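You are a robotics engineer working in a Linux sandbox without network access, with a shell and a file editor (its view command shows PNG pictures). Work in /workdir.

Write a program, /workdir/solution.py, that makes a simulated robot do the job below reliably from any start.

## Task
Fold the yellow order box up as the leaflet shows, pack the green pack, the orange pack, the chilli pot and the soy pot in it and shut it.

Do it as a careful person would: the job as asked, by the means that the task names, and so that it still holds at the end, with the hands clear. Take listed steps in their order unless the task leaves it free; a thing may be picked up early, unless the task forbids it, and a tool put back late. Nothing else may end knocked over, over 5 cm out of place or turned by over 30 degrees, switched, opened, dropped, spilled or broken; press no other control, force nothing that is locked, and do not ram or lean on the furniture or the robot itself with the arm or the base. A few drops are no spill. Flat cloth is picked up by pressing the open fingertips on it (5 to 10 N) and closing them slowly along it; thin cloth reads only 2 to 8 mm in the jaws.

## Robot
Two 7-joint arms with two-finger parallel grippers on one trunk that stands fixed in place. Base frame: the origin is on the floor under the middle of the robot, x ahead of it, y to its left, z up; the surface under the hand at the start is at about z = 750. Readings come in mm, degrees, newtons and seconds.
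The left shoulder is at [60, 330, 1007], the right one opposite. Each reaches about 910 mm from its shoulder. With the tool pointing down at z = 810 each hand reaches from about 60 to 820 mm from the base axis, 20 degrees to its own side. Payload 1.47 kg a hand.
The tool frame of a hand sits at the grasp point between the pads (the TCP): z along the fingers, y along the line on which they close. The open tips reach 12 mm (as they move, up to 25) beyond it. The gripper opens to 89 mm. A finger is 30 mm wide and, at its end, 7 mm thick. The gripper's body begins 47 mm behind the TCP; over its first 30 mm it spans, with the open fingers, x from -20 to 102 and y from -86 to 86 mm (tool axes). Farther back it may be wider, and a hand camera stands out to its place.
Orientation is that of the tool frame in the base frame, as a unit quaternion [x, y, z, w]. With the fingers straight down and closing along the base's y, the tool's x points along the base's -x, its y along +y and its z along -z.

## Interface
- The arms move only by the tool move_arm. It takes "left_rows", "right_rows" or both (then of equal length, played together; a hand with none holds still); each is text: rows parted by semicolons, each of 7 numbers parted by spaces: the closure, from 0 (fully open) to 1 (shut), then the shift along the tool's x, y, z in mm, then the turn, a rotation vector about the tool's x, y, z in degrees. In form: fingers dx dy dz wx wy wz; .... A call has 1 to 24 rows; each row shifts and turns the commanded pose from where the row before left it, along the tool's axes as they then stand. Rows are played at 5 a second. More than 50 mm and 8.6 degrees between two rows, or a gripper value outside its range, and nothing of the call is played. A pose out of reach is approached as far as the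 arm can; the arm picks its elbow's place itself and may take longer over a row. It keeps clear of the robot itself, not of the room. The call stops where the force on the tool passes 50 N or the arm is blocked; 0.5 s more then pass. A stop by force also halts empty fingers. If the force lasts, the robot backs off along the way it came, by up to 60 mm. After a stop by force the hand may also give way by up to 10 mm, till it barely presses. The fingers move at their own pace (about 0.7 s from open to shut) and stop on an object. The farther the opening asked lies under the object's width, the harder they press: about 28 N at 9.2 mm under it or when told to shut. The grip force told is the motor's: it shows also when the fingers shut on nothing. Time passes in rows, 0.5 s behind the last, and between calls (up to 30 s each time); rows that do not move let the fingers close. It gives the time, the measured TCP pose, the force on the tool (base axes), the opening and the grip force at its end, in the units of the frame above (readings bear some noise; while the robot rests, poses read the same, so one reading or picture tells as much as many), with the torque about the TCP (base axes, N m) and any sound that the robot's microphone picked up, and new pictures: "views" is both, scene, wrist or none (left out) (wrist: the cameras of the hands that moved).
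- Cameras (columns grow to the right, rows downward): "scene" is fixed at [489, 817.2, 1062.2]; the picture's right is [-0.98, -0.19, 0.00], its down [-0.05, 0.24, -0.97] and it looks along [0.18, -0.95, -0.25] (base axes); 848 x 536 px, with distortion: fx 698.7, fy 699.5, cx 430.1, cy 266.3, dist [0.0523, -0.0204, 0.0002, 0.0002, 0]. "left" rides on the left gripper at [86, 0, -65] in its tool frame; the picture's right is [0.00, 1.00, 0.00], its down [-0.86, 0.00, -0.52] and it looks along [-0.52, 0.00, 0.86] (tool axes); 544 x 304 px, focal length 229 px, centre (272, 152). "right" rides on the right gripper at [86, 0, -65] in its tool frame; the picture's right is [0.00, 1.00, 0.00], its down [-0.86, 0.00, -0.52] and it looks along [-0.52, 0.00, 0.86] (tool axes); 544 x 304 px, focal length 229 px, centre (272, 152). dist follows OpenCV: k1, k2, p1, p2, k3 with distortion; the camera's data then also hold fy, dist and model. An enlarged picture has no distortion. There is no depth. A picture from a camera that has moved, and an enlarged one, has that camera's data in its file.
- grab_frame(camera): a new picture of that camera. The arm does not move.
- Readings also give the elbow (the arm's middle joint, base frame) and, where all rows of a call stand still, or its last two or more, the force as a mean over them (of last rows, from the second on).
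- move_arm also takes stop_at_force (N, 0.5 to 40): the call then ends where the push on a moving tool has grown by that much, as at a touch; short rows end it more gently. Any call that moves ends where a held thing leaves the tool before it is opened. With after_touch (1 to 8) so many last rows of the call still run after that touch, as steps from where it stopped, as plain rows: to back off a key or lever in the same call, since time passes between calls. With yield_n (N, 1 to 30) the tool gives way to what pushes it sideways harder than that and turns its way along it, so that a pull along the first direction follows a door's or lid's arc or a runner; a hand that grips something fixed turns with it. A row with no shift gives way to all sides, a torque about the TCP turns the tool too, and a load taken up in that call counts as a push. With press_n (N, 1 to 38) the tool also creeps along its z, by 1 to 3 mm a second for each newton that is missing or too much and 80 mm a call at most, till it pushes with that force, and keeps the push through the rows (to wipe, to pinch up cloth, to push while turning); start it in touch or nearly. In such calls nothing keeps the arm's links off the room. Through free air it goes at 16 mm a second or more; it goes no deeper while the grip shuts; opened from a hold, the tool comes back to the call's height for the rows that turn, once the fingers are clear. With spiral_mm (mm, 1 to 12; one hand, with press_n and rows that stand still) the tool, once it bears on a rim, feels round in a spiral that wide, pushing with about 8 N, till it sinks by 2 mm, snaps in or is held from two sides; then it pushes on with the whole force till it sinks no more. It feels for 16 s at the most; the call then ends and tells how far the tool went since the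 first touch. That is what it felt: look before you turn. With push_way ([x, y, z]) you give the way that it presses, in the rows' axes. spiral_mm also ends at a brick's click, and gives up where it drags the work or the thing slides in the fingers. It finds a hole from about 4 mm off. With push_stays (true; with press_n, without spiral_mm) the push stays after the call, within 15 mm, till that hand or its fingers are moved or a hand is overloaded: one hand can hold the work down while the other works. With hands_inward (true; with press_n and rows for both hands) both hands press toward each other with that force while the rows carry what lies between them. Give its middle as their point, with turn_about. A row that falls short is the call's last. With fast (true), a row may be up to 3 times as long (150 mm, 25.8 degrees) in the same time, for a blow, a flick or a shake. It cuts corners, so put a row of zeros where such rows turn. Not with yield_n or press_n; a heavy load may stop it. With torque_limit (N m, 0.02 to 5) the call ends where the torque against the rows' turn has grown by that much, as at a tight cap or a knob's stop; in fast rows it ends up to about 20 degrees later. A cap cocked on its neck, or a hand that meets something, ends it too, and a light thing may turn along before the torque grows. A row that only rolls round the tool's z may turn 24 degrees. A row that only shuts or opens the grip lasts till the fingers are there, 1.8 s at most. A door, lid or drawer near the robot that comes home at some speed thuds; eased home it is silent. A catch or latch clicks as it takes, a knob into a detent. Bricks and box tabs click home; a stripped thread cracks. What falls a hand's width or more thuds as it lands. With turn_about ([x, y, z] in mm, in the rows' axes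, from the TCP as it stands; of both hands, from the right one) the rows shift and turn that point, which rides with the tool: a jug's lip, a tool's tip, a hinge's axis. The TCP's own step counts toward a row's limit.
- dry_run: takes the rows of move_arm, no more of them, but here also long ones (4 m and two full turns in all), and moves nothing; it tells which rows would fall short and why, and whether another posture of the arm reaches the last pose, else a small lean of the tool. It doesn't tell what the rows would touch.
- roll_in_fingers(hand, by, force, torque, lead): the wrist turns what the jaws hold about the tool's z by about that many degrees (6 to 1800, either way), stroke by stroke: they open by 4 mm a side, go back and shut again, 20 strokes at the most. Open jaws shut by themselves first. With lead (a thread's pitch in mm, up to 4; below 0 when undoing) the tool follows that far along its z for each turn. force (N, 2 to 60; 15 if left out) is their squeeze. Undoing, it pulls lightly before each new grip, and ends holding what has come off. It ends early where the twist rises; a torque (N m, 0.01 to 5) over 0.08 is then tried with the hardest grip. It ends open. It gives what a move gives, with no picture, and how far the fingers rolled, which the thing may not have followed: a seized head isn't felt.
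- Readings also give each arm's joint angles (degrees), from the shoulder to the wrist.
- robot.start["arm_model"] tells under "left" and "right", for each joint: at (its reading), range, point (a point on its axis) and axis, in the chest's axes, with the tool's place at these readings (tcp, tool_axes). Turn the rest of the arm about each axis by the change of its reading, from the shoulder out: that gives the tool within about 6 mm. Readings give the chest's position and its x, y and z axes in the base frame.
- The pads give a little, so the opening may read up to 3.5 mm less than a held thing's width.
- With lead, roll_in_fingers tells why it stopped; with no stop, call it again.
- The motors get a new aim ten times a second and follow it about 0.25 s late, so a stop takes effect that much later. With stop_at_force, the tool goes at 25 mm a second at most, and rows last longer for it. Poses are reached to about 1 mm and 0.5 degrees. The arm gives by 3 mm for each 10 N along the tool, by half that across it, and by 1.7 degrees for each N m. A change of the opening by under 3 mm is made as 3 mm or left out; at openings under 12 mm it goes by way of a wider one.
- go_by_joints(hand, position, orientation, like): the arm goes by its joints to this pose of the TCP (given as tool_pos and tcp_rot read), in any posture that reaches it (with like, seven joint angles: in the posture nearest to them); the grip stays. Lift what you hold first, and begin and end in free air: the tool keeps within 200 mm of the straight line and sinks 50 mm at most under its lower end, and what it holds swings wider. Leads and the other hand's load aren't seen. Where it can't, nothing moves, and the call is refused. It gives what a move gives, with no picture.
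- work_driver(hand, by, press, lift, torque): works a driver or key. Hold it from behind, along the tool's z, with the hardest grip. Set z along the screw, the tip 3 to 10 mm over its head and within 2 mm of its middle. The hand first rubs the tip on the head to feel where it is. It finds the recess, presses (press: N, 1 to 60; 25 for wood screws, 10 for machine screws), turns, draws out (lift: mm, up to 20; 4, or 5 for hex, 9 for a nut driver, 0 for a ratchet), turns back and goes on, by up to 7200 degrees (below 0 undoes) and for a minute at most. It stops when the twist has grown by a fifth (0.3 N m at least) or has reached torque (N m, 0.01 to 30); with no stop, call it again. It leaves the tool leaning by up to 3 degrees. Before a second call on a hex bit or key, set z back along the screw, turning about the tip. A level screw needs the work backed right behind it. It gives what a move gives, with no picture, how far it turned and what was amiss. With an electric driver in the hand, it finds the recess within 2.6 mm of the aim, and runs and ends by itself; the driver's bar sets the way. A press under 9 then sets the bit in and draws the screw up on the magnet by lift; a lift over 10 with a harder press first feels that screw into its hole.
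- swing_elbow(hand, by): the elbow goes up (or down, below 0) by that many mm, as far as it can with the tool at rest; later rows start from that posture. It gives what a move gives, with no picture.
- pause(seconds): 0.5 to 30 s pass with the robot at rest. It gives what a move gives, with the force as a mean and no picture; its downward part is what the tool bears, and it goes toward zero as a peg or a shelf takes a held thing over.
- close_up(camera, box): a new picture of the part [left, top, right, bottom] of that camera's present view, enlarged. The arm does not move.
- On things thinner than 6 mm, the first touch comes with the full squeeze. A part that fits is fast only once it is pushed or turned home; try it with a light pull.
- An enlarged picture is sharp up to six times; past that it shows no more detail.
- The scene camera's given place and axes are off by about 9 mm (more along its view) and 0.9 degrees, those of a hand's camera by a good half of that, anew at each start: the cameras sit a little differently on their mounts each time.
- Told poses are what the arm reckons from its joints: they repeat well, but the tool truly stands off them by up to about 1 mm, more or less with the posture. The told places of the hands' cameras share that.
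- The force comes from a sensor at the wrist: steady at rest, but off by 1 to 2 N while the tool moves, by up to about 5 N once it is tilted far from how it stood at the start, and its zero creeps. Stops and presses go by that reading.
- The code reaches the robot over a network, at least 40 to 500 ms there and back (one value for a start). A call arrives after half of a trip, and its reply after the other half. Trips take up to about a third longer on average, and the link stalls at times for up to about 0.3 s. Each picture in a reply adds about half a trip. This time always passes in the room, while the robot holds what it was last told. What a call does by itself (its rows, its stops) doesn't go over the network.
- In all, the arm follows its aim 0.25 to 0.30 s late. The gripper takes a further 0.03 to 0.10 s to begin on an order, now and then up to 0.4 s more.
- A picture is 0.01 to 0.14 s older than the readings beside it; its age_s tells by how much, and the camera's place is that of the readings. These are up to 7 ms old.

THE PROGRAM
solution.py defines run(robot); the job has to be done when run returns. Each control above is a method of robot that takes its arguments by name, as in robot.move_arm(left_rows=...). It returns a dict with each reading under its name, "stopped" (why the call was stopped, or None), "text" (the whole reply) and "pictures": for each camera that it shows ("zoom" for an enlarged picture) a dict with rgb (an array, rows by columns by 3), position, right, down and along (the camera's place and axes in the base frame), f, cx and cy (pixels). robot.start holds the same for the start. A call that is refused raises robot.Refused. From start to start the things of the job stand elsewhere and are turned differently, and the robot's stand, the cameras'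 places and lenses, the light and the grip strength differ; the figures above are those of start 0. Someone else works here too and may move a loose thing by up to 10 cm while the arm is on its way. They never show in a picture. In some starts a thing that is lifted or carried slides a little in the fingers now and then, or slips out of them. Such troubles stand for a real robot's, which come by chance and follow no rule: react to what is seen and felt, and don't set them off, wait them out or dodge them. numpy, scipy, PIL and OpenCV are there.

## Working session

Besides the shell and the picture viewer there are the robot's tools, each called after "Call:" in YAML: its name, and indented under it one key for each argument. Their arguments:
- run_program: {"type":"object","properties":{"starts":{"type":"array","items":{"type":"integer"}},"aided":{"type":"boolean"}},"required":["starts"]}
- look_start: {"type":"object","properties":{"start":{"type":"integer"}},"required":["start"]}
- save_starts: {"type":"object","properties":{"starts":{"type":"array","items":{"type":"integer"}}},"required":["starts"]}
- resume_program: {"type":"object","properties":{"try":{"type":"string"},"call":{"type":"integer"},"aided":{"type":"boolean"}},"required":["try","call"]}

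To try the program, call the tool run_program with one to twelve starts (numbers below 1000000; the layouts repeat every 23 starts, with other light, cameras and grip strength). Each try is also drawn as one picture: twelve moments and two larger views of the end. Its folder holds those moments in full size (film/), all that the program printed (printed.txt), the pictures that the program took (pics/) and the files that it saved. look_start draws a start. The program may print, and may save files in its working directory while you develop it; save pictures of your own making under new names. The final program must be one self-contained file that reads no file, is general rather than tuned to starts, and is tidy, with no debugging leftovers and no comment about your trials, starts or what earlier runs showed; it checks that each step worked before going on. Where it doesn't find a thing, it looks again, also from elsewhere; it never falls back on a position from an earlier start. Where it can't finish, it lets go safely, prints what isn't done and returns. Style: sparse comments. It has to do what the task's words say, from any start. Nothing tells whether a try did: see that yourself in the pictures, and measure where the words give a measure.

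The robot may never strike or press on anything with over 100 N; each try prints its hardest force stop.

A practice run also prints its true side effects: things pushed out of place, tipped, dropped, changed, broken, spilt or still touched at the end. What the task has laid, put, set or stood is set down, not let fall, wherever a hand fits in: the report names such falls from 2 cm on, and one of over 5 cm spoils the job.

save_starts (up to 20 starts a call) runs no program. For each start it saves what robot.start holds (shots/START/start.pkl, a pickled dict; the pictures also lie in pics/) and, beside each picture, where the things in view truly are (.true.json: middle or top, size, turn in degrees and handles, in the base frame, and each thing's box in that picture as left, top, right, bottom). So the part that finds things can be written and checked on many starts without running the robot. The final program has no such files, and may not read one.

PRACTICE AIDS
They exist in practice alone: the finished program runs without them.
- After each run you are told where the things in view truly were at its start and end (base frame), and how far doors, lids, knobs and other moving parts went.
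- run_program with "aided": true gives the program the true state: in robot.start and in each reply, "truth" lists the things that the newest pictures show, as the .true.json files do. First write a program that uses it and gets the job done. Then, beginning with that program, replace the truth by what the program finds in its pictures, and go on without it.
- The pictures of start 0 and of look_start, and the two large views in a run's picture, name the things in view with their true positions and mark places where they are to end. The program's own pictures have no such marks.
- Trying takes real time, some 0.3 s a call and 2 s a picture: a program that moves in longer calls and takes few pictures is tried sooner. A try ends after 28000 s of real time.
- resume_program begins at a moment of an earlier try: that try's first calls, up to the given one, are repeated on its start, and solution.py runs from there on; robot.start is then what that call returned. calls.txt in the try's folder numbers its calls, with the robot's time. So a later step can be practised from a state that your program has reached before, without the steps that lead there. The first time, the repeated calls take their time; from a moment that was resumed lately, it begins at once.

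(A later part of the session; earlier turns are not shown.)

Call:
run_program:
  starts: [161,162,163,164,165,166,167,168,169,170,171,172]

```text
start 161: the program ran to its end; ended at 1051 s after 410 calls; force stops 0; side effects: none; picture: runs/060_start161/film.png
truly, at the start (base frame, mm): yellow order box middle [614.0, -117.0, 751.0], turned 16.0 degrees; green pack middle [527.0, 298.0, 764.0], turned -103.0 degrees; yellow order box inside top [613.0, -113.0, 752.0], turned 16.0 degrees; orange pack middle [521.0, -351.0, 764.0], turned -71.0 degrees; chilli pot middle [666.0, 297.0, 764.0], turned -119.0 degrees; soy pot middle [667.0, -305.0, 764.0], turned -76.0 degrees; yellow order box tuck flap middle [542.0, 129.0, 751.0], turned to -0.0 degrees (shut 90.0, open 0.0); yellow order box left lid wing middle [458.0, 20.0, 751.0], turned to 0.0 degrees (shut 90.0, open 0.0); yellow order box lid middle [566.0, 49.0, 751.0], turned to 0.0 degrees (shut 90.0, open 0.0); yellow order box left inner wall middle [434.0, -170.0, 751.0], turned to 0.0 degrees (shut 90.0, open 0.0); yellow order box left wall top middle [463.0, -161.0, 751.0], turned to 0.0 degrees (shut 90.0, open 0.0); yellow order box left front ear middle [522.0, -233.0, 751.0], turned to -0.0 degrees (shut 90.0, open 0.0); yellow order box left outer wall middle [493.0, -153.0, 751.0], turned to -0.0 degrees (shut 90.0, open 0.0); yellow order box left back ear middle [474.0, -69.0, 751.0], turned to 0.0 degrees (shut 90.0, open 0.0); yellow order box right lid wing middle [672.0, 83.0, 751.0], turned to 0.0 degrees (shut 90.0, open 0.0); yellow order box back wall middle [590.0, -33.0, 751.0], turned to -0.0 degrees (shut 90.0, open 0.0)
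truly, at the end (base frame, mm): yellow order box left wall top middle [481.0, 84.0, 808.0], turned to 90.4 degrees (shut 90.0, open 0.0); yellow order box right wall top middle [484.0, -108.0, 808.0], turned to 86.9 degrees (shut 90.0, open 0.0); yellow order box left outer wall middle [481.0, 87.0, 780.0], turned to 89.5 degrees (shut 90.0, open 0.0); yellow order box right outer wall middle [484.0, -110.0, 780.0], turned to 89.5 degrees (shut 90.0, open 0.0); yellow order box left lid wing middle [480.0, 73.0, 785.0], turned to 103.2 degrees (shut 90.0, open 0.0); yellow order box left inner wall middle [481.0, 81.0, 780.0], turned to 88.9 degrees (shut 90.0, open 0.0); yellow order box right lid wing middle [483.0, -98.0, 785.0], turned to 101.1 degrees (shut 90.0, open 0.0); yellow order box right inner wall middle [484.0, -105.0, 780.0], turned to 92.4 degrees (shut 90.0, open 0.0); yellow order box lid middle [483.0, -12.0, 806.0], turned to 91.3 degrees (shut 90.0, open 0.0); yellow order box back wall middle [540.0, -11.0, 780.0], turned to 90.8 degrees (shut 90.0, open 0.0); yellow order box front wall middle [424.0, -13.0, 779.0], turned to 89.3 degrees (shut 90.0, open 0.0)
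truly, parts that move: yellow order box tuck flap turns from 90 (shut) to 0 (open) degrees: -0 at the start, -1.1 to 137.5 on the way, 88.2 at the end; yellow order box left lid wing turns from 90 (shut) to 0 (open) degrees: 0 at the start, 0 to 172 on the way, 103.2 at the end; yellow order box lid turns from 90 (shut) to 0 (open) degrees: 0 at the start, -4.2 to 91.3 on the way, 91.3 at the end; yellow order box left inner wall turns from 90 (shut) to 0 (open) degrees: 0 at the start, 0 to 89.8 on the way, 88.9 at the end; yellow order box left wall top turns from 90 (shut) to 0 (open) degrees: 0 at the start, 0 to 103.2 on the way, 90.4 at the end; yellow order box left front ear turns from 90 (shut) to 0 (open) degrees: -0 at the start, -1.4 to 160.3 on the way, 89.5 at the end; yellow order box left outer wall turns from 90 (shut) to 0 (open) degrees: -0 at the start, -0 to 90.4 on the way, 89.5 at the end; yellow order box left back ear turns from 90 (shut) to 0 (open) degrees: 0 at the start, -68 to 148.5 on the way, 89.5 at the end
The box is folded, packed and shut.

start 162: the program ran to its end; ended at 1091 s after 408 calls; force stops 0; side effects: none; picture: runs/060_start162/film.png
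truly, at the start (base frame, mm): yellow order box middle [465.0, -111.0, 751.0], turned -67.0 degrees; green pack middle [431.0, 215.0, 764.0], turned -92.0 degrees; yellow order box inside top [469.0, -109.0, 752.0], turned -67.0 degrees; orange pack middle [448.0, -406.0, 764.0], turned -82.0 degrees; chilli pot middle [585.0, 243.0, 764.0], turned -112.0 degrees; soy pot middle [564.0, -361.0, 764.0], turned -86.0 degrees; yellow order box right front ear middle [434.0, -256.0, 751.0], turned to -0.0 degrees (shut 90.0, open 0.0); yellow order box right wall top middle [527.0, -256.0, 751.0], turned to 0.0 degrees (shut 90.0, open 0.0); yellow order box right inner wall middle [539.0, -284.0, 751.0], turned to 0.0 degrees (shut 90.0, open 0.0); yellow order box right outer wall middle [515.0, -228.0, 751.0], turned to -0.0 degrees (shut 90.0, open 0.0); yellow order box left inner wall middle [391.0, 62.0, 751.0], turned to 0.0 degrees (shut 90.0, open 0.0); yellow order box left wall top middle [403.0, 34.0, 751.0], turned to 0.0 degrees (shut 90.0, open 0.0); yellow order box left back ear middle [496.0, 35.0, 751.0], turned to 0.0 degrees (shut 90.0, open 0.0); yellow order box left outer wall middle [415.0, 6.0, 751.0], turned to -0.0 degrees (shut 90.0, open 0.0); yellow order box right back ear middle [591.0, -189.0, 751.0], turned to 0.0 degrees (shut 90.0, open 0.0); yellow order box left lid wing middle [582.0, 60.0, 751.0], turned to 0.0 degrees (shut 90.0, open 0.0)
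truly, at the end (base frame, mm): yellow order box left wall top middle [492.0, 84.0, 808.0], turned to 89.1 degrees (shut 90.0, open 0.0); yellow order box right wall top middle [488.0, -109.0, 808.0], turned to 87.0 degrees (shut 90.0, open 0.0); yellow order box left outer wall middle [492.0, 86.0, 780.0], turned to 89.5 degrees (shut 90.0, open 0.0); yellow order box left lid wing middle [490.0, 73.0, 785.0], turned to 103.2 degrees (shut 90.0, open 0.0); yellow order box left inner wall middle [491.0, 81.0, 780.0], turned to 90.2 degrees (shut 90.0, open 0.0); yellow order box right outer wall middle [488.0, -111.0, 780.0], turned to 89.5 degrees (shut 90.0, open 0.0); yellow order box right lid wing middle [487.0, -98.0, 785.0], turned to 101.1 degrees (shut 90.0, open 0.0); yellow order box right inner wall middle [488.0, -106.0, 780.0], turned to 92.3 degrees (shut 90.0, open 0.0); yellow order box lid middle [490.0, -12.0, 806.0], turned to 90.9 degrees (shut 90.0, open 0.0); yellow order box back wall middle [547.0, -14.0, 780.0], turned to 91.2 degrees (shut 90.0, open 0.0); yellow order box front wall middle [431.0, -11.0, 779.0], turned to 89.2 degrees (shut 90.0, open 0.0); yellow order box tuck flap middle [433.0, -11.0, 778.0], turned to 88.7 degrees (shut 90.0, open 0.0); box leaflet middle [885.0, -77.0, 883.0], turned -95.0 degrees
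truly, parts that move: yellow order box right front ear turns from 90 (shut) to 0 (open) degrees: -0 at the start, -0 to 160.2 on the way, 89.5 at the end; yellow order box right wall top turns from 90 (shut) to 0 (open) degrees: 0 at the start, -0.3 to 88.4 on the way, 87 at the end; yellow order box right inner wall turns from 90 (shut) to 0 (open) degrees: 0 at the start, -0.2 to 118.5 on the way, 92.3 at the end; yellow order box right outer wall turns from 90 (shut) to 0 (open) degrees: -0 at the start, -0.1 to 90.5 on the way, 89.5 at the end; yellow order box left inner wall turns from 90 (shut) to 0 (open) degrees: 0 at the start, 0 to 90.5 on the way, 90.2 at the end; yellow order box left wall top turns from 90 (shut) to 0 (open) degrees: 0 at the start, 0 to 103.5 on the way, 89.1 at the end; yellow order box left back ear turns from 90 (shut) to 0 (open) degrees: 0 at the start, -51.5 to 147.1 on the way, 89.5 at the end; yellow order box left outer wall turns from 90 (shut) to 0 (open) degrees: -0 at the start, -0 to 90.4 on the way, 89.5 at the end
The box is folded, packed and shut.

start 163: the program ran to its end; ended at 1079 s after 406 calls; force stops 0; side effects: none; picture: runs/060_start163/film.png
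truly, at the start (base frame, mm): yellow order box middle [578.0, 7.0, 751.0], turned -72.0 degrees; green pack middle [574.0, 369.0, 764.0], turned -93.0 degrees; yellow order box inside top [581.0, 8.0, 752.0], turned -72.0 degrees; orange pack middle [572.0, -253.0, 764.0], turned -82.0 degrees; chilli pot middle [687.0, 326.0, 764.0], turned -64.0 degrees; soy pot middle [707.0, -308.0, 764.0], turned -113.0 degrees; yellow order box right front ear middle [535.0, -135.0, 751.0], turned to -0.0 degrees (shut 90.0, open 0.0); yellow order box front wall middle [495.0, -20.0, 751.0], turned to 0.0 degrees (shut 90.0, open 0.0); yellow order box right outer wall middle [617.0, -113.0, 751.0], turned to -0.0 degrees (shut 90.0, open 0.0); yellow order box right wall top middle [627.0, -143.0, 751.0], turned to 0.0 degrees (shut 90.0, open 0.0); yellow order box right inner wall middle [637.0, -171.0, 751.0], turned to 0.0 degrees (shut 90.0, open 0.0); yellow order box left front ear middle [458.0, 96.0, 751.0], turned to -0.0 degrees (shut 90.0, open 0.0); yellow order box right back ear middle [697.0, -82.0, 751.0], turned to 0.0 degrees (shut 90.0, open 0.0); yellow order box back wall middle [660.0, 35.0, 751.0], turned to -0.0 degrees (shut 90.0, open 0.0); yellow order box left outer wall middle [538.0, 128.0, 751.0], turned to -0.0 degrees (shut 90.0, open 0.0); yellow order box left wall top middle [528.0, 157.0, 751.0], turned to 0.0 degrees (shut 90.0, open 0.0)
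truly, at the end (base frame, mm): yellow order box middle [539.0, 40.0, 751.0], turned -90.0 degrees; yellow order box right wall top middle [538.0, -56.0, 808.0], turned to 86.5 degrees (shut 90.0, open 0.0); yellow order box left wall top middle [539.0, 136.0, 808.0], turned to 95.7 degrees (shut 90.0, open 0.0); yellow order box right outer wall middle [538.0, -58.0, 780.0], turned to 89.5 degrees (shut 90.0, open 0.0); yellow order box right lid wing middle [537.0, -48.0, 785.0], turned to 94.7 degrees (shut 90.0, open 0.0); yellow order box left outer wall middle [539.0, 139.0, 780.0], turned to 89.6 degrees (shut 90.0, open 0.0); yellow order box left lid wing middle [538.0, 125.0, 785.0], turned to 103.2 degrees (shut 90.0, open 0.0); yellow order box right inner wall middle [538.0, -53.0, 780.0], turned to 92.8 degrees (shut 90.0, open 0.0); yellow order box left inner wall middle [539.0, 133.0, 780.0], turned to 83.6 degrees (shut 90.0, open 0.0); yellow order box lid middle [539.0, 40.0, 806.0], turned to 90.9 degrees (shut 90.0, open 0.0); yellow order box back wall middle [596.0, 40.0, 780.0], turned to 91.1 degrees (shut 90.0, open 0.0); yellow order box front wall middle [480.0, 40.0, 779.0], turned to 89.3 degrees (shut 90.0, open 0.0); yellow order box tuck flap middle [482.0, 40.0, 778.0], turned to 88.6 degrees (shut 90.0, open 0.0)
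truly, parts that move: yellow order box right front ear turns from 90 (shut) to 0 (open) degrees: -0 at the start, -0 to 158.1 on the way, 89.5 at the end; yellow order box front wall turns from 90 (shut) to 0 (open) degrees: 0 at the start, 0 to 134.4 on the way, 89.3 at the end; yellow order box right outer wall turns from 90 (shut) to 0 (open) degrees: -0 at the start, -0 to 90.4 on the way, 89.5 at the end; yellow order box right wall top turns from 90 (shut) to 0 (open) degrees: 0 at the start, -0.3 to 88.5 on the way, 86.5 at the end; yellow order box right inner wall turns from 90 (shut) to 0 (open) degrees: 0 at the start, -0.2 to 120.2 on the way, 92.8 at the end; yellow order box left front ear turns from 90 (shut) to 0 (open) degrees: -0 at the start, -0 to 157.4 on the way, 89.5 at the end; yellow order box right back ear turns from 90 (shut) to 0 (open) degrees: 0 at the start, -55.2 to 146.8 on the way, 89.5 at the end; yellow order box back wall turns from 90 (shut) to 0 (open) degrees: -0 at the start, -0 to 160.9 on the way, 91.1 at the end
The box is folded, packed and shut.

start 164: the program ran to its end; ended at 1110 s after 428 calls; force stops 0; side effects: none; picture: runs/060_start164/film.png
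truly, at the start (base frame, mm): yellow order box middle [479.0, 8.0, 751.0], turned -119.0 degrees; green pack middle [441.0, 305.0, 764.0], turned -61.0 degrees; yellow order box inside top [483.0, 6.0, 752.0], turned -119.0 degrees; orange pack middle [426.0, -329.0, 764.0], turned -90.0 degrees; chilli pot middle [536.0, 291.0, 764.0], turned -81.0 degrees; soy pot middle [560.0, -303.0, 764.0], turned -79.0 degrees; yellow order box left front ear middle [464.0, 156.0, 751.0], turned to -0.0 degrees (shut 90.0, open 0.0); yellow order box left outer wall middle [541.0, 119.0, 751.0], turned to -0.0 degrees (shut 90.0, open 0.0); yellow order box front wall middle [403.0, 50.0, 751.0], turned to 0.0 degrees (shut 90.0, open 0.0); yellow order box left wall top middle [556.0, 146.0, 751.0], turned to 0.0 degrees (shut 90.0, open 0.0); yellow order box left inner wall middle [571.0, 172.0, 751.0], turned to 0.0 degrees (shut 90.0, open 0.0); yellow order box left back ear middle [613.0, 72.0, 751.0], turned to 0.0 degrees (shut 90.0, open 0.0); yellow order box right inner wall middle [387.0, -156.0, 751.0], turned to 0.0 degrees (shut 90.0, open 0.0); yellow order box right wall top middle [402.0, -130.0, 751.0], turned to 0.0 degrees (shut 90.0, open 0.0); yellow order box right outer wall middle [417.0, -103.0, 751.0], turned to -0.0 degrees (shut 90.0, open 0.0); yellow order box right back ear middle [494.0, -140.0, 751.0], turned to 0.0 degrees (shut 90.0, open 0.0)
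truly, at the end (base frame, mm): yellow order box right wall top middle [489.0, -101.0, 808.0], turned to 85.7 degrees (shut 90.0, open 0.0); yellow order box left wall top middle [482.0, 92.0, 808.0], turned to 89.7 degrees (shut 90.0, open 0.0); yellow order box right outer wall middle [489.0, -103.0, 780.0], turned to 89.5 degrees (shut 90.0, open 0.0); yellow order box right lid wing middle [488.0, -90.0, 785.0], turned to 102.8 degrees (shut 90.0, open 0.0); yellow order box left outer wall middle [482.0, 94.0, 780.0], turned to 89.5 degrees (shut 90.0, open 0.0); yellow order box right inner wall middle [489.0, -98.0, 780.0], turned to 93.5 degrees (shut 90.0, open 0.0); yellow order box left lid wing middle [481.0, 80.0, 785.0], turned to 103.2 degrees (shut 90.0, open 0.0); yellow order box left inner wall middle [482.0, 89.0, 780.0], turned to 89.6 degrees (shut 90.0, open 0.0); yellow order box lid middle [486.0, -5.0, 806.0], turned to 90.9 degrees (shut 90.0, open 0.0); yellow order box back wall middle [544.0, -2.0, 780.0], turned to 91.1 degrees (shut 90.0, open 0.0); yellow order box front wall middle [427.0, -7.0, 779.0], turned to 89.3 degrees (shut 90.0, open 0.0); yellow order box tuck flap middle [429.0, -7.0, 778.0], turned to 88.6 degrees (shut 90.0, open 0.0); box leaflet middle [858.0, -11.0, 883.0], turned -84.0 degrees
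truly, parts that move: yellow order box left front ear turns from 90 (shut) to 0 (open) degrees: -0 at the start, -0 to 158.2 on the way, 89.5 at the end; yellow order box left outer wall turns from 90 (shut) to 0 (open) degrees: -0 at the start, -0 to 90.4 on the way, 89.5 at the end; yellow order box front wall turns from 90 (shut) to 0 (open) degrees: 0 at the start, 0 to 135.5 on the way, 89.3 at the end; yellow order box left wall top turns from 90 (shut) to 0 (open) degrees: 0 at the start, 0 to 103.2 on the way, 89.7 at the end; yellow order box left inner wall turns from 90 (shut) to 0 (open) degrees: 0 at the start, 0 to 90.4 on the way, 89.6 at the end; yellow order box left back ear turns from 90 (shut) to 0 (open) degrees: 0 at the start, -47.5 to 150.1 on the way, 89.5 at the end; yellow order box right inner wall turns from 90 (shut) to 0 (open) degrees: 0 at the start, -0.1 to 123.8 on the way, 93.5 at the end; yellow order box right wall top turns from 90 (shut) to 0 (open) degrees: 0 at the start, -0.3 to 88.1 on the way, 85.7 at the end
The box is folded, packed and shut.

start 165: the program ran to its end; ended at 1100 s after 409 calls; force stops 0; side effects: none; picture: runs/060_start165/film.png
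truly, at the start (base frame, mm): yellow order box middle [535.0, -71.0, 751.0], turned -137.0 degrees; green pack middle [503.0, 264.0, 764.0], turned -73.0 degrees; yellow order box inside top [538.0, -74.0, 752.0], turned -137.0 degrees; orange pack middle [490.0, -355.0, 764.0], turned -95.0 degrees; chilli pot middle [602.0, 249.0, 764.0], turned -114.0 degrees; soy pot middle [634.0, -379.0, 764.0], turned -113.0 degrees; yellow order box right back ear middle [505.0, -216.0, 751.0], turned to 0.0 degrees (shut 90.0, open 0.0); yellow order box right lid wing middle [574.0, -274.0, 751.0], turned to 0.0 degrees (shut 90.0, open 0.0); yellow order box right wall top middle [420.0, -179.0, 751.0], turned to 0.0 degrees (shut 90.0, open 0.0); yellow order box right inner wall middle [398.0, -200.0, 751.0], turned to 0.0 degrees (shut 90.0, open 0.0); yellow order box right outer wall middle [443.0, -158.0, 751.0], turned to -0.0 degrees (shut 90.0, open 0.0); yellow order box back wall middle [595.0, -134.0, 751.0], turned to -0.0 degrees (shut 90.0, open 0.0); yellow order box lid middle [654.0, -197.0, 751.0], turned to 0.0 degrees (shut 90.0, open 0.0); yellow order box right front ear middle [388.0, -92.0, 751.0], turned to -0.0 degrees (shut 90.0, open 0.0); yellow order box tuck flap middle [710.0, -257.0, 751.0], turned to -0.0 degrees (shut 90.0, open 0.0); yellow order box front wall middle [475.0, -8.0, 751.0], turned to 0.0 degrees (shut 90.0, open 0.0)
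truly, at the end (base frame, mm): yellow order box left wall top middle [490.0, 78.0, 808.0], turned to 95.3 degrees (shut 90.0, open 0.0); yellow order box right wall top middle [475.0, -114.0, 808.0], turned to 86.5 degrees (shut 90.0, open 0.0); yellow order box left outer wall middle [490.0, 80.0, 780.0], turned to 89.6 degrees (shut 90.0, open 0.0); yellow order box right outer wall middle [475.0, -117.0, 780.0], turned to 89.5 degrees (shut 90.0, open 0.0); yellow order box left lid wing middle [488.0, 67.0, 785.0], turned to 103.3 degrees (shut 90.0, open 0.0); yellow order box right lid wing middle [475.0, -103.0, 785.0], turned to 102.8 degrees (shut 90.0, open 0.0); yellow order box left inner wall middle [490.0, 75.0, 780.0], turned to 84.2 degrees (shut 90.0, open 0.0); yellow order box right inner wall middle [476.0, -111.0, 780.0], turned to 92.8 degrees (shut 90.0, open 0.0); yellow order box lid middle [483.0, -18.0, 806.0], turned to 91.0 degrees (shut 90.0, open 0.0); yellow order box back wall middle [541.0, -23.0, 780.0], turned to 91.1 degrees (shut 90.0, open 0.0); yellow order box front wall middle [424.0, -14.0, 779.0], turned to 89.3 degrees (shut 90.0, open 0.0); yellow order box tuck flap middle [426.0, -14.0, 778.0], turned to 88.6 degrees (shut 90.0, open 0.0)
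truly, parts that move: yellow order box right back ear turns from 90 (shut) to 0 (open) degrees: 0 at the start, -67.2 to 148.5 on the way, 89.5 at the end; yellow order box right lid wing turns from 90 (shut) to 0 (open) degrees: 0 at the start, 0 to 172 on the way, 102.8 at the end; yellow order box right wall top turns from 90 (shut) to 0 (open) degrees: 0 at the start, -0.4 to 88 on the way, 86.5 at the end; yellow order box right inner wall turns from 90 (shut) to 0 (open) degrees: 0 at the start, -0.2 to 102.9 on the way, 92.8 at the end; yellow order box right outer wall turns from 90 (shut) to 0 (open) degrees: -0 at the start, -0.1 to 90.4 on the way, 89.5 at the end; yellow order box back wall turns from 90 (shut) to 0 (open) degrees: -0 at the start, -0 to 164.6 on the way, 91.1 at the end; yellow order box lid turns from 90 (shut) to 0 (open) degrees: 0 at the start, -3.9 to 91 on the way, 91 at the end; yellow order box right front ear turns from 90 (shut) to 0 (open) degrees: -0 at the start, -0 to 157.5 on the way, 89.5 at the end
The box is folded, packed and shut.

start 166: the program ran to its end; ended at 1218 s after 409 calls; force stops 0; side effects: none; picture: runs/060_start166/film.png
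truly, at the start (base frame, mm): yellow order box middle [489.0, -76.0, 751.0], turned -63.0 degrees; green pack middle [425.0, 264.0, 764.0], turned -89.0 degrees; yellow order box inside top [493.0, -75.0, 752.0], turned -63.0 degrees; orange pack middle [443.0, -301.0, 764.0], turned -115.0 degrees; chilli pot middle [545.0, 316.0, 764.0], turned -77.0 degrees; soy pot middle [591.0, -357.0, 764.0], turned -58.0 degrees; yellow order box left inner wall middle [404.0, 91.0, 751.0], turned to 0.0 degrees (shut 90.0, open 0.0); yellow order box left wall top middle [418.0, 64.0, 751.0], turned to 0.0 degrees (shut 90.0, open 0.0); yellow order box left back ear middle [510.0, 71.0, 751.0], turned to 0.0 degrees (shut 90.0, open 0.0); yellow order box left outer wall middle [432.0, 37.0, 751.0], turned to -0.0 degrees (shut 90.0, open 0.0); yellow order box right front ear middle [468.0, -224.0, 751.0], turned to -0.0 degrees (shut 90.0, open 0.0); yellow order box front wall middle [412.0, -116.0, 751.0], turned to 0.0 degrees (shut 90.0, open 0.0); yellow order box left lid wing middle [595.0, 102.0, 751.0], turned to 0.0 degrees (shut 90.0, open 0.0); yellow order box left front ear middle [358.0, -7.0, 751.0], turned to -0.0 degrees (shut 90.0, open 0.0); yellow order box right outer wall middle [547.0, -190.0, 751.0], turned to -0.0 degrees (shut 90.0, open 0.0); yellow order box right wall top middle [561.0, -217.0, 751.0], turned to 0.0 degrees (shut 90.0, open 0.0)
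truly, at the end (base frame, mm): yellow order box left wall top middle [482.0, 85.0, 808.0], turned to 92.6 degrees (shut 90.0, open 0.0); yellow order box right wall top middle [490.0, -107.0, 808.0], turned to 88.2 degrees (shut 90.0, open 0.0); yellow order box left outer wall middle [482.0, 87.0, 780.0], turned to 89.6 degrees (shut 90.0, open 0.0); yellow order box right outer wall middle [491.0, -109.0, 780.0], turned to 89.5 degrees (shut 90.0, open 0.0); yellow order box right lid wing middle [489.0, -99.0, 785.0], turned to 95.3 degrees (shut 90.0, open 0.0); yellow order box left lid wing middle [481.0, 74.0, 785.0], turned to 103.2 degrees (shut 90.0, open 0.0); yellow order box left inner wall middle [482.0, 83.0, 780.0], turned to 87.4 degrees (shut 90.0, open 0.0); yellow order box right inner wall middle [490.0, -104.0, 780.0], turned to 91.1 degrees (shut 90.0, open 0.0); yellow order box lid middle [486.0, -11.0, 806.0], turned to 90.9 degrees (shut 90.0, open 0.0); yellow order box back wall middle [544.0, -8.0, 780.0], turned to 91.2 degrees (shut 90.0, open 0.0); yellow order box front wall middle [427.0, -14.0, 779.0], turned to 89.3 degrees (shut 90.0, open 0.0)
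truly, parts that move: yellow order box left inner wall turns from 90 (shut) to 0 (open) degrees: 0 at the start, 0 to 101 on the way, 87.4 at the end; yellow order box left wall top turns from 90 (shut) to 0 (open) degrees: 0 at the start, 0 to 103.3 on the way, 92.6 at the end; yellow order box left back ear turns from 90 (shut) to 0 (open) degrees: 0 at the start, -48.2 to 147.5 on the way, 89.5 at the end; yellow order box left outer wall turns from 90 (shut) to 0 (open) degrees: -0 at the start, -0 to 90.4 on the way, 89.6 at the end; yellow order box right front ear turns from 90 (shut) to 0 (open) degrees: -0 at the start, -0 to 158.9 on the way, 89.5 at the end; yellow order box front wall turns from 90 (shut) to 0 (open) degrees: 0 at the start, 0 to 132.7 on the way, 89.3 at the end; yellow order box left lid wing turns from 90 (shut) to 0 (open) degrees: 0 at the start, 0 to 172 on the way, 103.2 at the end; yellow order box left front ear turns from 90 (shut) to 0 (open) degrees: -0 at the start, -0 to 158.7 on the way, 89.5 at the end
The box is folded, packed and shut.

start 167: the program ran to its end; ended at 1057 s after 405 calls; force stops 0; side effects: none; picture: runs/060_start167/film.png
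truly, at the start (base frame, mm): yellow order box middle [521.0, -105.0, 751.0], turned -37.0 degrees; green pack middle [476.0, 271.0, 764.0], turned -88.0 degrees; yellow order box inside top [523.0, -102.0, 752.0], turned -37.0 degrees; orange pack middle [504.0, -332.0, 764.0], turned -81.0 degrees; chilli pot middle [626.0, 304.0, 764.0], turned -85.0 degrees; soy pot middle [627.0, -317.0, 764.0], turned -81.0 degrees; yellow order box right front ear middle [565.0, -247.0, 751.0], turned to -0.0 degrees (shut 90.0, open 0.0); yellow order box left back ear middle [476.0, 37.0, 751.0], turned to 0.0 degrees (shut 90.0, open 0.0); yellow order box left lid wing middle [539.0, 101.0, 751.0], turned to 0.0 degrees (shut 90.0, open 0.0); yellow order box front wall middle [468.0, -174.0, 751.0], turned to 0.0 degrees (shut 90.0, open 0.0); yellow order box left inner wall middle [371.0, 9.0, 751.0], turned to -0.0 degrees (shut 90.0, open 0.0); yellow order box left wall top middle [395.0, -9.0, 751.0], turned to -0.0 degrees (shut 90.0, open 0.0); yellow order box left outer wall middle [420.0, -28.0, 751.0], turned to -0.0 degrees (shut 90.0, open 0.0); yellow order box right outer wall middle [621.0, -183.0, 751.0], turned to -0.0 degrees (shut 90.0, open 0.0); yellow order box right wall top middle [646.0, -201.0, 751.0], turned to 0.0 degrees (shut 90.0, open 0.0); yellow order box right inner wall middle [670.0, -220.0, 751.0], turned to 0.0 degrees (shut 90.0, open 0.0)
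truly, at the end (base frame, mm): yellow order box right wall top middle [493.0, -106.0, 808.0], turned to 86.0 degrees (shut 90.0, open 0.0); yellow order box left wall top middle [480.0, 86.0, 808.0], turned to 89.7 degrees (shut 90.0, open 0.0); yellow order box right outer wall middle [493.0, -109.0, 780.0], turned to 89.5 degrees (shut 90.0, open 0.0); yellow order box left outer wall middle [480.0, 88.0, 780.0], turned to 89.5 degrees (shut 90.0, open 0.0); yellow order box right lid wing middle [491.0, -95.0, 785.0], turned to 102.7 degrees (shut 90.0, open 0.0); yellow order box left lid wing middle [480.0, 75.0, 785.0], turned to 103.2 degrees (shut 90.0, open 0.0); yellow order box right inner wall middle [493.0, -103.0, 780.0], turned to 93.3 degrees (shut 90.0, open 0.0); yellow order box left inner wall middle [480.0, 83.0, 780.0], turned to 89.5 degrees (shut 90.0, open 0.0); yellow order box lid middle [487.0, -10.0, 806.0], turned to 91.3 degrees (shut 90.0, open 0.0); yellow order box back wall middle [544.0, -6.0, 780.0], turned to 90.8 degrees (shut 90.0, open 0.0); yellow order box front wall middle [428.0, -14.0, 779.0], turned to 89.3 degrees (shut 90.0, open 0.0)
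truly, parts that move: yellow order box right front ear turns from 90 (shut) to 0 (open) degrees: -0 at the start, -0.1 to 158.3 on the way, 89.5 at the end; yellow order box left back ear turns from 90 (shut) to 0 (open) degrees: 0 at the start, -56.4 to 148.4 on the way, 89.5 at the end; yellow order box left lid wing turns from 90 (shut) to 0 (open) degrees: 0 at the start, 0 to 172 on the way, 103.2 at the end; yellow order box front wall turns from 90 (shut) to 0 (open) degrees: 0 at the start, 0 to 137 on the way, 89.3 at the end; yellow order box left inner wall turns from 90 (shut) to 0 (open) degrees: -0 at the start, -0 to 90.8 on the way, 89.5 at the end; yellow order box left wall top turns from 90 (shut) to 0 (open) degrees: -0 at the start, -0 to 103.6 on the way, 89.7 at the end; yellow order box left outer wall turns from 90 (shut) to 0 (open) degrees: -0 at the start, -0 to 90.4 on the way, 89.5 at the end; yellow order box right outer wall turns from 90 (shut) to 0 (open) degrees: -0 at the start, -0 to 90.4 on the way, 89.5 at the end
The box is folded, packed and shut.

start 168: the program ran to its end; ended at 1160 s after 432 calls; force stops 0; side effects: none; picture: runs/060_start168/film.png
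truly, at the start (base frame, mm): yellow order box middle [404.0, 35.0, 751.0], turned -91.0 degrees; green pack middle [376.0, 365.0, 764.0], turned -74.0 degrees; yellow order box inside top [408.0, 35.0, 752.0], turned -91.0 degrees; orange pack middle [400.0, -248.0, 764.0], turned -84.0 degrees; chilli pot middle [490.0, 389.0, 764.0], turned -97.0 degrees; soy pot middle [499.0, -221.0, 764.0], turned -116.0 degrees; yellow order box left inner wall middle [407.0, 223.0, 751.0], turned to 0.0 degrees (shut 90.0, open 0.0); yellow order box left wall top middle [406.0, 193.0, 751.0], turned to 0.0 degrees (shut 90.0, open 0.0); yellow order box left outer wall middle [406.0, 162.0, 751.0], turned to -0.0 degrees (shut 90.0, open 0.0); yellow order box right wall top middle [401.0, -123.0, 751.0], turned to 0.0 degrees (shut 90.0, open 0.0); yellow order box right inner wall middle [401.0, -153.0, 751.0], turned to 0.0 degrees (shut 90.0, open 0.0); yellow order box right outer wall middle [402.0, -92.0, 751.0], turned to -0.0 degrees (shut 90.0, open 0.0); yellow order box left front ear middle [320.0, 158.0, 751.0], turned to -0.0 degrees (shut 90.0, open 0.0); yellow order box right front ear middle [316.0, -85.0, 751.0], turned to -0.0 degrees (shut 90.0, open 0.0); yellow order box left back ear middle [491.0, 155.0, 751.0], turned to 0.0 degrees (shut 90.0, open 0.0); yellow order box right back ear middle [487.0, -88.0, 751.0], turned to 0.0 degrees (shut 90.0, open 0.0)
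truly, at the end (base frame, mm): yellow order box right wall top middle [486.0, -27.0, 808.0], turned to 87.9 degrees (shut 90.0, open 0.0); yellow order box left wall top middle [482.0, 165.0, 808.0], turned to 95.8 degrees (shut 90.0, open 0.0); yellow order box right outer wall middle [486.0, -30.0, 780.0], turned to 89.5 degrees (shut 90.0, open 0.0); yellow order box right lid wing middle [484.0, -19.0, 785.0], turned to 95.1 degrees (shut 90.0, open 0.0); yellow order box right inner wall middle [486.0, -24.0, 780.0], turned to 91.4 degrees (shut 90.0, open 0.0); yellow order box left outer wall middle [482.0, 167.0, 780.0], turned to 89.6 degrees (shut 90.0, open 0.0); yellow order box left lid wing middle [481.0, 154.0, 785.0], turned to 103.2 degrees (shut 90.0, open 0.0); yellow order box left inner wall middle [482.0, 162.0, 780.0], turned to 83.4 degrees (shut 90.0, open 0.0); yellow order box lid middle [484.0, 69.0, 806.0], turned to 90.9 degrees (shut 90.0, open 0.0); yellow order box back wall middle [542.0, 70.0, 780.0], turned to 91.1 degrees (shut 90.0, open 0.0); yellow order box front wall middle [425.0, 68.0, 779.0], turned to 89.3 degrees (shut 90.0, open 0.0); box leaflet middle [858.0, 101.0, 883.0], turned -105.0 degrees
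truly, parts that move: yellow order box left inner wall turns from 90 (shut) to 0 (open) degrees: 0 at the start, 0 to 101.3 on the way, 83.4 at the end; yellow order box left wall top turns from 90 (shut) to 0 (open) degrees: 0 at the start, 0 to 103.5 on the way, 95.8 at the end; yellow order box left outer wall turns from 90 (shut) to 0 (open) degrees: -0 at the start, -0.1 to 90.4 on the way, 89.6 at the end; yellow order box right wall top turns from 90 (shut) to 0 (open) degrees: 0 at the start, -0.3 to 89.2 on the way, 87.9 at the end; yellow order box right inner wall turns from 90 (shut) to 0 (open) degrees: 0 at the start, 0 to 116.7 on the way, 91.4 at the end; yellow order box right outer wall turns from 90 (shut) to 0 (open) degrees: -0 at the start, -0 to 90.4 on the way, 89.5 at the end; yellow order box left front ear turns from 90 (shut) to 0 (open) degrees: -0 at the start, -0 to 158.5 on the way, 89.5 at the end; yellow order box right front ear turns from 90 (shut) to 0 (open) degrees: -0 at the start, -0 to 157 on the way, 89.5 at the end
The green pack slipped out of the fingers.
The box is folded, packed and shut.

start 169: the program ran to its end; ended at 1188 s after 421 calls; force stops 0; side effects: none; picture: runs/060_start169/film.png
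truly, at the start (base frame, mm): yellow order box middle [388.0, 69.0, 751.0], turned -88.0 degrees; green pack middle [367.0, 392.0, 764.0], turned -78.0 degrees; yellow order box inside top [392.0, 69.0, 752.0], turned -88.0 degrees; orange pack middle [420.0, -227.0, 764.0], turned -80.0 degrees; chilli pot middle [528.0, 388.0, 764.0], turned -76.0 degrees; soy pot middle [509.0, -259.0, 764.0], turned -109.0 degrees; yellow order box right back ear middle [478.0, -49.0, 751.0], turned to 0.0 degrees (shut 90.0, open 0.0); yellow order box right wall top middle [394.0, -89.0, 751.0], turned to 0.0 degrees (shut 90.0, open 0.0); yellow order box right outer wall middle [393.0, -58.0, 751.0], turned to -0.0 degrees (shut 90.0, open 0.0); yellow order box right inner wall middle [396.0, -119.0, 751.0], turned to 0.0 degrees (shut 90.0, open 0.0); yellow order box right lid wing middle [567.0, -35.0, 751.0], turned to 0.0 degrees (shut 90.0, open 0.0); yellow order box right front ear middle [307.0, -56.0, 751.0], turned to -0.0 degrees (shut 90.0, open 0.0); yellow order box back wall middle [475.0, 72.0, 751.0], turned to -0.0 degrees (shut 90.0, open 0.0); yellow order box lid middle [560.0, 76.0, 751.0], turned to 0.0 degrees (shut 90.0, open 0.0); yellow order box front wall middle [301.0, 65.0, 751.0], turned to 0.0 degrees (shut 90.0, open 0.0); yellow order box tuck flap middle [643.0, 80.0, 751.0], turned to -0.0 degrees (shut 90.0, open 0.0)
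truly, at the end (base frame, mm): yellow order box right wall top middle [480.0, -39.0, 808.0], turned to 86.7 degrees (shut 90.0, open 0.0); yellow order box left wall top middle [481.0, 153.0, 808.0], turned to 91.4 degrees (shut 90.0, open 0.0); yellow order box left outer wall middle [481.0, 156.0, 780.0], turned to 89.6 degrees (shut 90.0, open 0.0); yellow order box right outer wall middle [480.0, -41.0, 780.0], turned to 89.5 degrees (shut 90.0, open 0.0); yellow order box right lid wing middle [479.0, -31.0, 785.0], turned to 95.5 degrees (shut 90.0, open 0.0); yellow order box left lid wing middle [480.0, 142.0, 785.0], turned to 103.2 degrees (shut 90.0, open 0.0); yellow order box left inner wall middle [481.0, 151.0, 780.0], turned to 88.7 degrees (shut 90.0, open 0.0); yellow order box right inner wall middle [480.0, -36.0, 780.0], turned to 92.6 degrees (shut 90.0, open 0.0); yellow order box lid middle [481.0, 57.0, 806.0], turned to 91.0 degrees (shut 90.0, open 0.0); yellow order box back wall middle [539.0, 57.0, 780.0], turned to 91.1 degrees (shut 90.0, open 0.0); yellow order box front wall middle [422.0, 57.0, 779.0], turned to 89.3 degrees (shut 90.0, open 0.0); box leaflet middle [858.0, 82.0, 883.0], turned -86.0 degrees; steamer tier middle [475.0, 295.0, 564.0], turned -62.0 degrees
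truly, parts that move: yellow order box right back ear turns from 90 (shut) to 0 (open) degrees: 0 at the start, -72.2 to 147.1 on the way, 89.5 at the end; yellow order box right wall top turns from 90 (shut) to 0 (open) degrees: 0 at the start, -0.4 to 88.1 on the way, 86.7 at the end; yellow order box right outer wall turns from 90 (shut) to 0 (open) degrees: -0 at the start, -0.1 to 90.4 on the way, 89.5 at the end; yellow order box right inner wall turns from 90 (shut) to 0 (open) degrees: 0 at the start, 0 to 103.6 on the way, 92.6 at the end; yellow order box right lid wing turns from 90 (shut) to 0 (open) degrees: 0 at the start, 0 to 172 on the way, 95.5 at the end; yellow order box right front ear turns from 90 (shut) to 0 (open) degrees: -0 at the start, -0 to 159.2 on the way, 89.5 at the end; yellow order box back wall turns from 90 (shut) to 0 (open) degrees: -0 at the start, -0 to 166 on the way, 91.1 at the end; yellow order box lid turns from 90 (shut) to 0 (open) degrees: 0 at the start, -4.9 to 91 on the way, 91 at the end
The box is folded, packed and shut.

start 170: the program ran to its end; ended at 1136 s after 419 calls; force stops 0; side effects: none; picture: runs/060_start170/film.png
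truly, at the start (base frame, mm): yellow order box middle [375.0, -196.0, 751.0], turned -118.0 degrees; green pack middle [404.0, 162.0, 764.0], turned -102.0 degrees; yellow order box inside top [378.0, -198.0, 752.0], turned -118.0 degrees; orange pack middle [409.0, -417.0, 764.0], turned -61.0 degrees; chilli pot middle [517.0, 186.0, 764.0], turned -85.0 degrees; soy pot middle [544.0, -459.0, 764.0], turned -103.0 degrees; yellow order box right lid wing middle [477.0, -377.0, 751.0], turned to 0.0 degrees (shut 90.0, open 0.0); yellow order box right back ear middle [393.0, -344.0, 751.0], turned to 0.0 degrees (shut 90.0, open 0.0); yellow order box lid middle [528.0, -277.0, 751.0], turned to 0.0 degrees (shut 90.0, open 0.0); yellow order box right outer wall middle [315.0, -308.0, 751.0], turned to -0.0 degrees (shut 90.0, open 0.0); yellow order box right wall top middle [301.0, -335.0, 751.0], turned to 0.0 degrees (shut 90.0, open 0.0); yellow order box back wall middle [452.0, -237.0, 751.0], turned to -0.0 degrees (shut 90.0, open 0.0); yellow order box right inner wall middle [286.0, -362.0, 751.0], turned to 0.0 degrees (shut 90.0, open 0.0); yellow order box left inner wall middle [464.0, -30.0, 751.0], turned to 0.0 degrees (shut 90.0, open 0.0); yellow order box tuck flap middle [601.0, -316.0, 751.0], turned to -0.0 degrees (shut 90.0, open 0.0); yellow order box left wall top middle [449.0, -57.0, 751.0], turned to 0.0 degrees (shut 90.0, open 0.0)
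truly, at the end (base frame, mm): yellow order box left wall top middle [482.0, 75.0, 808.0], turned to 92.9 degrees (shut 90.0, open 0.0); yellow order box right wall top middle [488.0, -117.0, 808.0], turned to 87.1 degrees (shut 90.0, open 0.0); yellow order box left outer wall middle [482.0, 78.0, 780.0], turned to 89.6 degrees (shut 90.0, open 0.0); yellow order box right outer wall middle [488.0, -119.0, 780.0], turned to 89.5 degrees (shut 90.0, open 0.0); yellow order box left lid wing middle [482.0, 64.0, 785.0], turned to 103.2 degrees (shut 90.0, open 0.0); yellow order box right lid wing middle [486.0, -107.0, 785.0], turned to 101.3 degrees (shut 90.0, open 0.0); yellow order box left inner wall middle [483.0, 73.0, 780.0], turned to 86.7 degrees (shut 90.0, open 0.0); yellow order box right inner wall middle [488.0, -114.0, 780.0], turned to 92.1 degrees (shut 90.0, open 0.0); yellow order box lid middle [485.0, -21.0, 806.0], turned to 91.1 degrees (shut 90.0, open 0.0); yellow order box back wall middle [543.0, -19.0, 780.0], turned to 91.0 degrees (shut 90.0, open 0.0); yellow order box front wall middle [426.0, -22.0, 779.0], turned to 89.3 degrees (shut 90.0, open 0.0); box leaflet middle [809.0, -126.0, 883.0], turned -91.0 degrees
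truly, parts that move: yellow order box right lid wing turns from 90 (shut) to 0 (open) degrees: 0 at the start, 0 to 172 on the way, 101.3 at the end; yellow order box right back ear turns from 90 (shut) to 0 (open) degrees: 0 at the start, -59 to 148.6 on the way, 89.5 at the end; yellow order box lid turns from 90 (shut) to 0 (open) degrees: 0 at the start, -2.7 to 91.1 on the way, 91.1 at the end; yellow order box right outer wall turns from 90 (shut) to 0 (open) degrees: -0 at the start, -0 to 90.4 on the way, 89.5 at the end; yellow order box right wall top turns from 90 (shut) to 0 (open) degrees: 0 at the start, -0.4 to 88.7 on the way, 87.1 at the end; yellow order box back wall turns from 90 (shut) to 0 (open) degrees: -0 at the start, -0 to 162.6 on the way, 91 at the end; yellow order box right inner wall turns from 90 (shut) to 0 (open) degrees: 0 at the start, 0 to 110.8 on the way, 92.1 at the end; yellow order box left inner wall turns from 90 (shut) to 0 (open) degrees: 0 at the start, 0 to 102.1 on the way, 86.7 at the end
The box is folded, packed and shut.

start 171: the program ran to its end; ended at 1091 s after 409 calls; force stops 0; side effects: none; picture: runs/060_start171/film.png
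truly, at the start (base frame, mm): yellow order box middle [545.0, -35.0, 751.0], turned -52.0 degrees; green pack middle [527.0, 304.0, 764.0], turned -87.0 degrees; yellow order box inside top [548.0, -33.0, 752.0], turned -52.0 degrees; orange pack middle [540.0, -308.0, 764.0], turned -81.0 degrees; chilli pot middle [665.0, 292.0, 764.0], turned -94.0 degrees; soy pot middle [690.0, -356.0, 764.0], turned -83.0 degrees; yellow order box right front ear middle [552.0, -184.0, 751.0], turned to -0.0 degrees (shut 90.0, open 0.0); yellow order box right wall top middle [642.0, -160.0, 751.0], turned to 0.0 degrees (shut 90.0, open 0.0); yellow order box front wall middle [477.0, -88.0, 751.0], turned to 0.0 degrees (shut 90.0, open 0.0); yellow order box right outer wall middle [623.0, -136.0, 751.0], turned to -0.0 degrees (shut 90.0, open 0.0); yellow order box right inner wall middle [660.0, -184.0, 751.0], turned to 0.0 degrees (shut 90.0, open 0.0); yellow order box left inner wall middle [430.0, 113.0, 751.0], turned to 0.0 degrees (shut 90.0, open 0.0); yellow order box left wall top middle [448.0, 89.0, 751.0], turned to 0.0 degrees (shut 90.0, open 0.0); yellow order box left outer wall middle [467.0, 65.0, 751.0], turned to -0.0 degrees (shut 90.0, open 0.0); yellow order box left back ear middle [538.0, 113.0, 751.0], turned to 0.0 degrees (shut 90.0, open 0.0); yellow order box left front ear middle [403.0, 9.0, 751.0], turned to -0.0 degrees (shut 90.0, open 0.0)
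truly, at the end (base frame, mm): yellow order box right wall top middle [490.0, -116.0, 808.0], turned to 87.1 degrees (shut 90.0, open 0.0); yellow order box left wall top middle [486.0, 77.0, 808.0], turned to 89.6 degrees (shut 90.0, open 0.0); yellow order box right outer wall middle [490.0, -118.0, 780.0], turned to 89.5 degrees (shut 90.0, open 0.0); yellow order box right lid wing middle [489.0, -108.0, 785.0], turned to 94.5 degrees (shut 90.0, open 0.0); yellow order box left outer wall middle [486.0, 79.0, 780.0], turned to 89.5 degrees (shut 90.0, open 0.0); yellow order box right inner wall middle [490.0, -113.0, 780.0], turned to 92.2 degrees (shut 90.0, open 0.0); yellow order box left lid wing middle [486.0, 66.0, 785.0], turned to 103.2 degrees (shut 90.0, open 0.0); yellow order box left inner wall middle [486.0, 74.0, 780.0], turned to 89.6 degrees (shut 90.0, open 0.0); yellow order box lid middle [489.0, -19.0, 806.0], turned to 91.2 degrees (shut 90.0, open 0.0); yellow order box back wall middle [546.0, -18.0, 780.0], turned to 90.9 degrees (shut 90.0, open 0.0); yellow order box front wall middle [429.0, -21.0, 779.0], turned to 89.3 degrees (shut 90.0, open 0.0)
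truly, parts that move: yellow order box right front ear turns from 90 (shut) to 0 (open) degrees: -0 at the start, -0 to 157.6 on the way, 89.5 at the end; yellow order box right wall top turns from 90 (shut) to 0 (open) degrees: 0 at the start, -0.2 to 88.8 on the way, 87.1 at the end; yellow order box front wall turns from 90 (shut) to 0 (open) degrees: 0 at the start, 0 to 134.9 on the way, 89.3 at the end; yellow order box right outer wall turns from 90 (shut) to 0 (open) degrees: -0 at the start, -0.1 to 90.5 on the way, 89.5 at the end; yellow order box right inner wall turns from 90 (shut) to 0 (open) degrees: 0 at the start, -0.1 to 118.1 on the way, 92.2 at the end; yellow order box left inner wall turns from 90 (shut) to 0 (open) degrees: 0 at the start, 0 to 90.9 on the way, 89.6 at the end; yellow order box left wall top turns from 90 (shut) to 0 (open) degrees: 0 at the start, 0 to 103.2 on the way, 89.6 at the end; yellow order box left outer wall turns from 90 (shut) to 0 (open) degrees: -0 at the start, -0 to 90.4 on the way, 89.5 at the end
The box is folded, packed and shut.

start 172: the program ran to its end; ended at 1196 s after 432 calls; force stops 0; side effects: none; picture: runs/060_start172/film.png
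truly, at the start (base frame, mm): yellow order box middle [463.0, -54.0, 751.0], turned -98.0 degrees; green pack middle [458.0, 266.0, 764.0], turned -79.0 degrees; yellow order box inside top [467.0, -55.0, 752.0], turned -98.0 degrees; orange pack middle [462.0, -354.0, 764.0], turned -81.0 degrees; chilli pot middle [578.0, 300.0, 764.0], turned -102.0 degrees; soy pot middle [580.0, -314.0, 764.0], turned -89.0 degrees; yellow order box right inner wall middle [437.0, -241.0, 751.0], turned to 0.0 degrees (shut 90.0, open 0.0); yellow order box right wall top middle [441.0, -211.0, 751.0], turned to 0.0 degrees (shut 90.0, open 0.0); yellow order box right back ear middle [531.0, -187.0, 751.0], turned to 0.0 degrees (shut 90.0, open 0.0); yellow order box right outer wall middle [446.0, -180.0, 751.0], turned to -0.0 degrees (shut 90.0, open 0.0); yellow order box left inner wall middle [489.0, 132.0, 751.0], turned to 0.0 degrees (shut 90.0, open 0.0); yellow order box left wall top middle [485.0, 102.0, 751.0], turned to 0.0 degrees (shut 90.0, open 0.0); yellow order box right lid wing middle [621.0, -189.0, 751.0], turned to 0.0 degrees (shut 90.0, open 0.0); yellow order box left front ear middle [395.0, 78.0, 751.0], turned to -0.0 degrees (shut 90.0, open 0.0); yellow order box left outer wall middle [481.0, 71.0, 751.0], turned to -0.0 degrees (shut 90.0, open 0.0); yellow order box right front ear middle [362.0, -163.0, 751.0], turned to -0.0 degrees (shut 90.0, open 0.0)
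truly, at the end (base frame, mm): yellow order box right wall top middle [490.0, -112.0, 808.0], turned to 87.5 degrees (shut 90.0, open 0.0); yellow order box left wall top middle [485.0, 81.0, 808.0], turned to 94.2 degrees (shut 90.0, open 0.0); yellow order box left outer wall middle [485.0, 83.0, 780.0], turned to 89.6 degrees (shut 90.0, open 0.0); yellow order box right outer wall middle [490.0, -114.0, 780.0], turned to 89.5 degrees (shut 90.0, open 0.0); yellow order box left lid wing middle [484.0, 70.0, 785.0], turned to 103.2 degrees (shut 90.0, open 0.0); yellow order box right lid wing middle [488.0, -101.0, 785.0], turned to 102.8 degrees (shut 90.0, open 0.0); yellow order box right inner wall middle [490.0, -109.0, 780.0], turned to 91.8 degrees (shut 90.0, open 0.0); yellow order box left inner wall middle [485.0, 78.0, 780.0], turned to 85.1 degrees (shut 90.0, open 0.0); yellow order box lid middle [487.0, -15.0, 806.0], turned to 91.0 degrees (shut 90.0, open 0.0); yellow order box back wall middle [545.0, -14.0, 780.0], turned to 91.1 degrees (shut 90.0, open 0.0); yellow order box front wall middle [429.0, -17.0, 779.0], turned to 89.3 degrees (shut 90.0, open 0.0)
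truly, parts that move: yellow order box right inner wall turns from 90 (shut) to 0 (open) degrees: 0 at the start, -0.1 to 113.6 on the way, 91.8 at the end; yellow order box right wall top turns from 90 (shut) to 0 (open) degrees: 0 at the start, -0.3 to 89.6 on the way, 87.5 at the end; yellow order box right back ear turns from 90 (shut) to 0 (open) degrees: 0 at the start, -56.6 to 148 on the way, 89.5 at the end; yellow order box right outer wall turns from 90 (shut) to 0 (open) degrees: -0 at the start, -0 to 90.4 on the way, 89.5 at the end; yellow order box left inner wall turns from 90 (shut) to 0 (open) degrees: 0 at the start, 0 to 101.1 on the way, 85.1 at the end; yellow order box left wall top turns from 90 (shut) to 0 (open) degrees: 0 at the start, 0 to 103.3 on the way, 94.2 at the end; yellow order box right lid wing turns from 90 (shut) to 0 (open) degrees: 0 at the start, 0 to 172 on the way, 102.8 at the end; yellow order box left front ear turns from 90 (shut) to 0 (open) degrees: -0 at the start, -0.1 to 159.4 on the way, 89.5 at the end
The box is folded, packed and shut.
```

```bash
cd /workdir && python3 - <<'E'
import glob,cv2,numpy as np
def sheet(run,idx,out):
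    T=[]
    for d in sorted(glob.glob(f'runs/{run}_start*')):
        p=sorted(glob.glob(d+'/pics/*_left.png'))[idx]
        im=cv2.resize(cv2.imread(p)[140:304,190:360],None,fx=1.8,fy=1.8,interpolation=cv2.INTER_CUBIC)
        cv2.putText(im,d[-3:],(4,18),0,.6,(255,0,0),2); T.append(im)
    while len(T)%4: T.append(0*T[0])
    cv2.imwrite(out,np.vstack([np.hstack(T[i:i+4]) for i in range(0,len(T),4)]))
sheet('060',-3,'tmp/v060a.png'); sheet('060',-1,'tmp/v060b.png')
E
cat runs/060_start*/printed.txt | sort | uniq -c
```

```text
     12 The box is folded, packed and shut.
      1 The green pack slipped out of the fingers.
```

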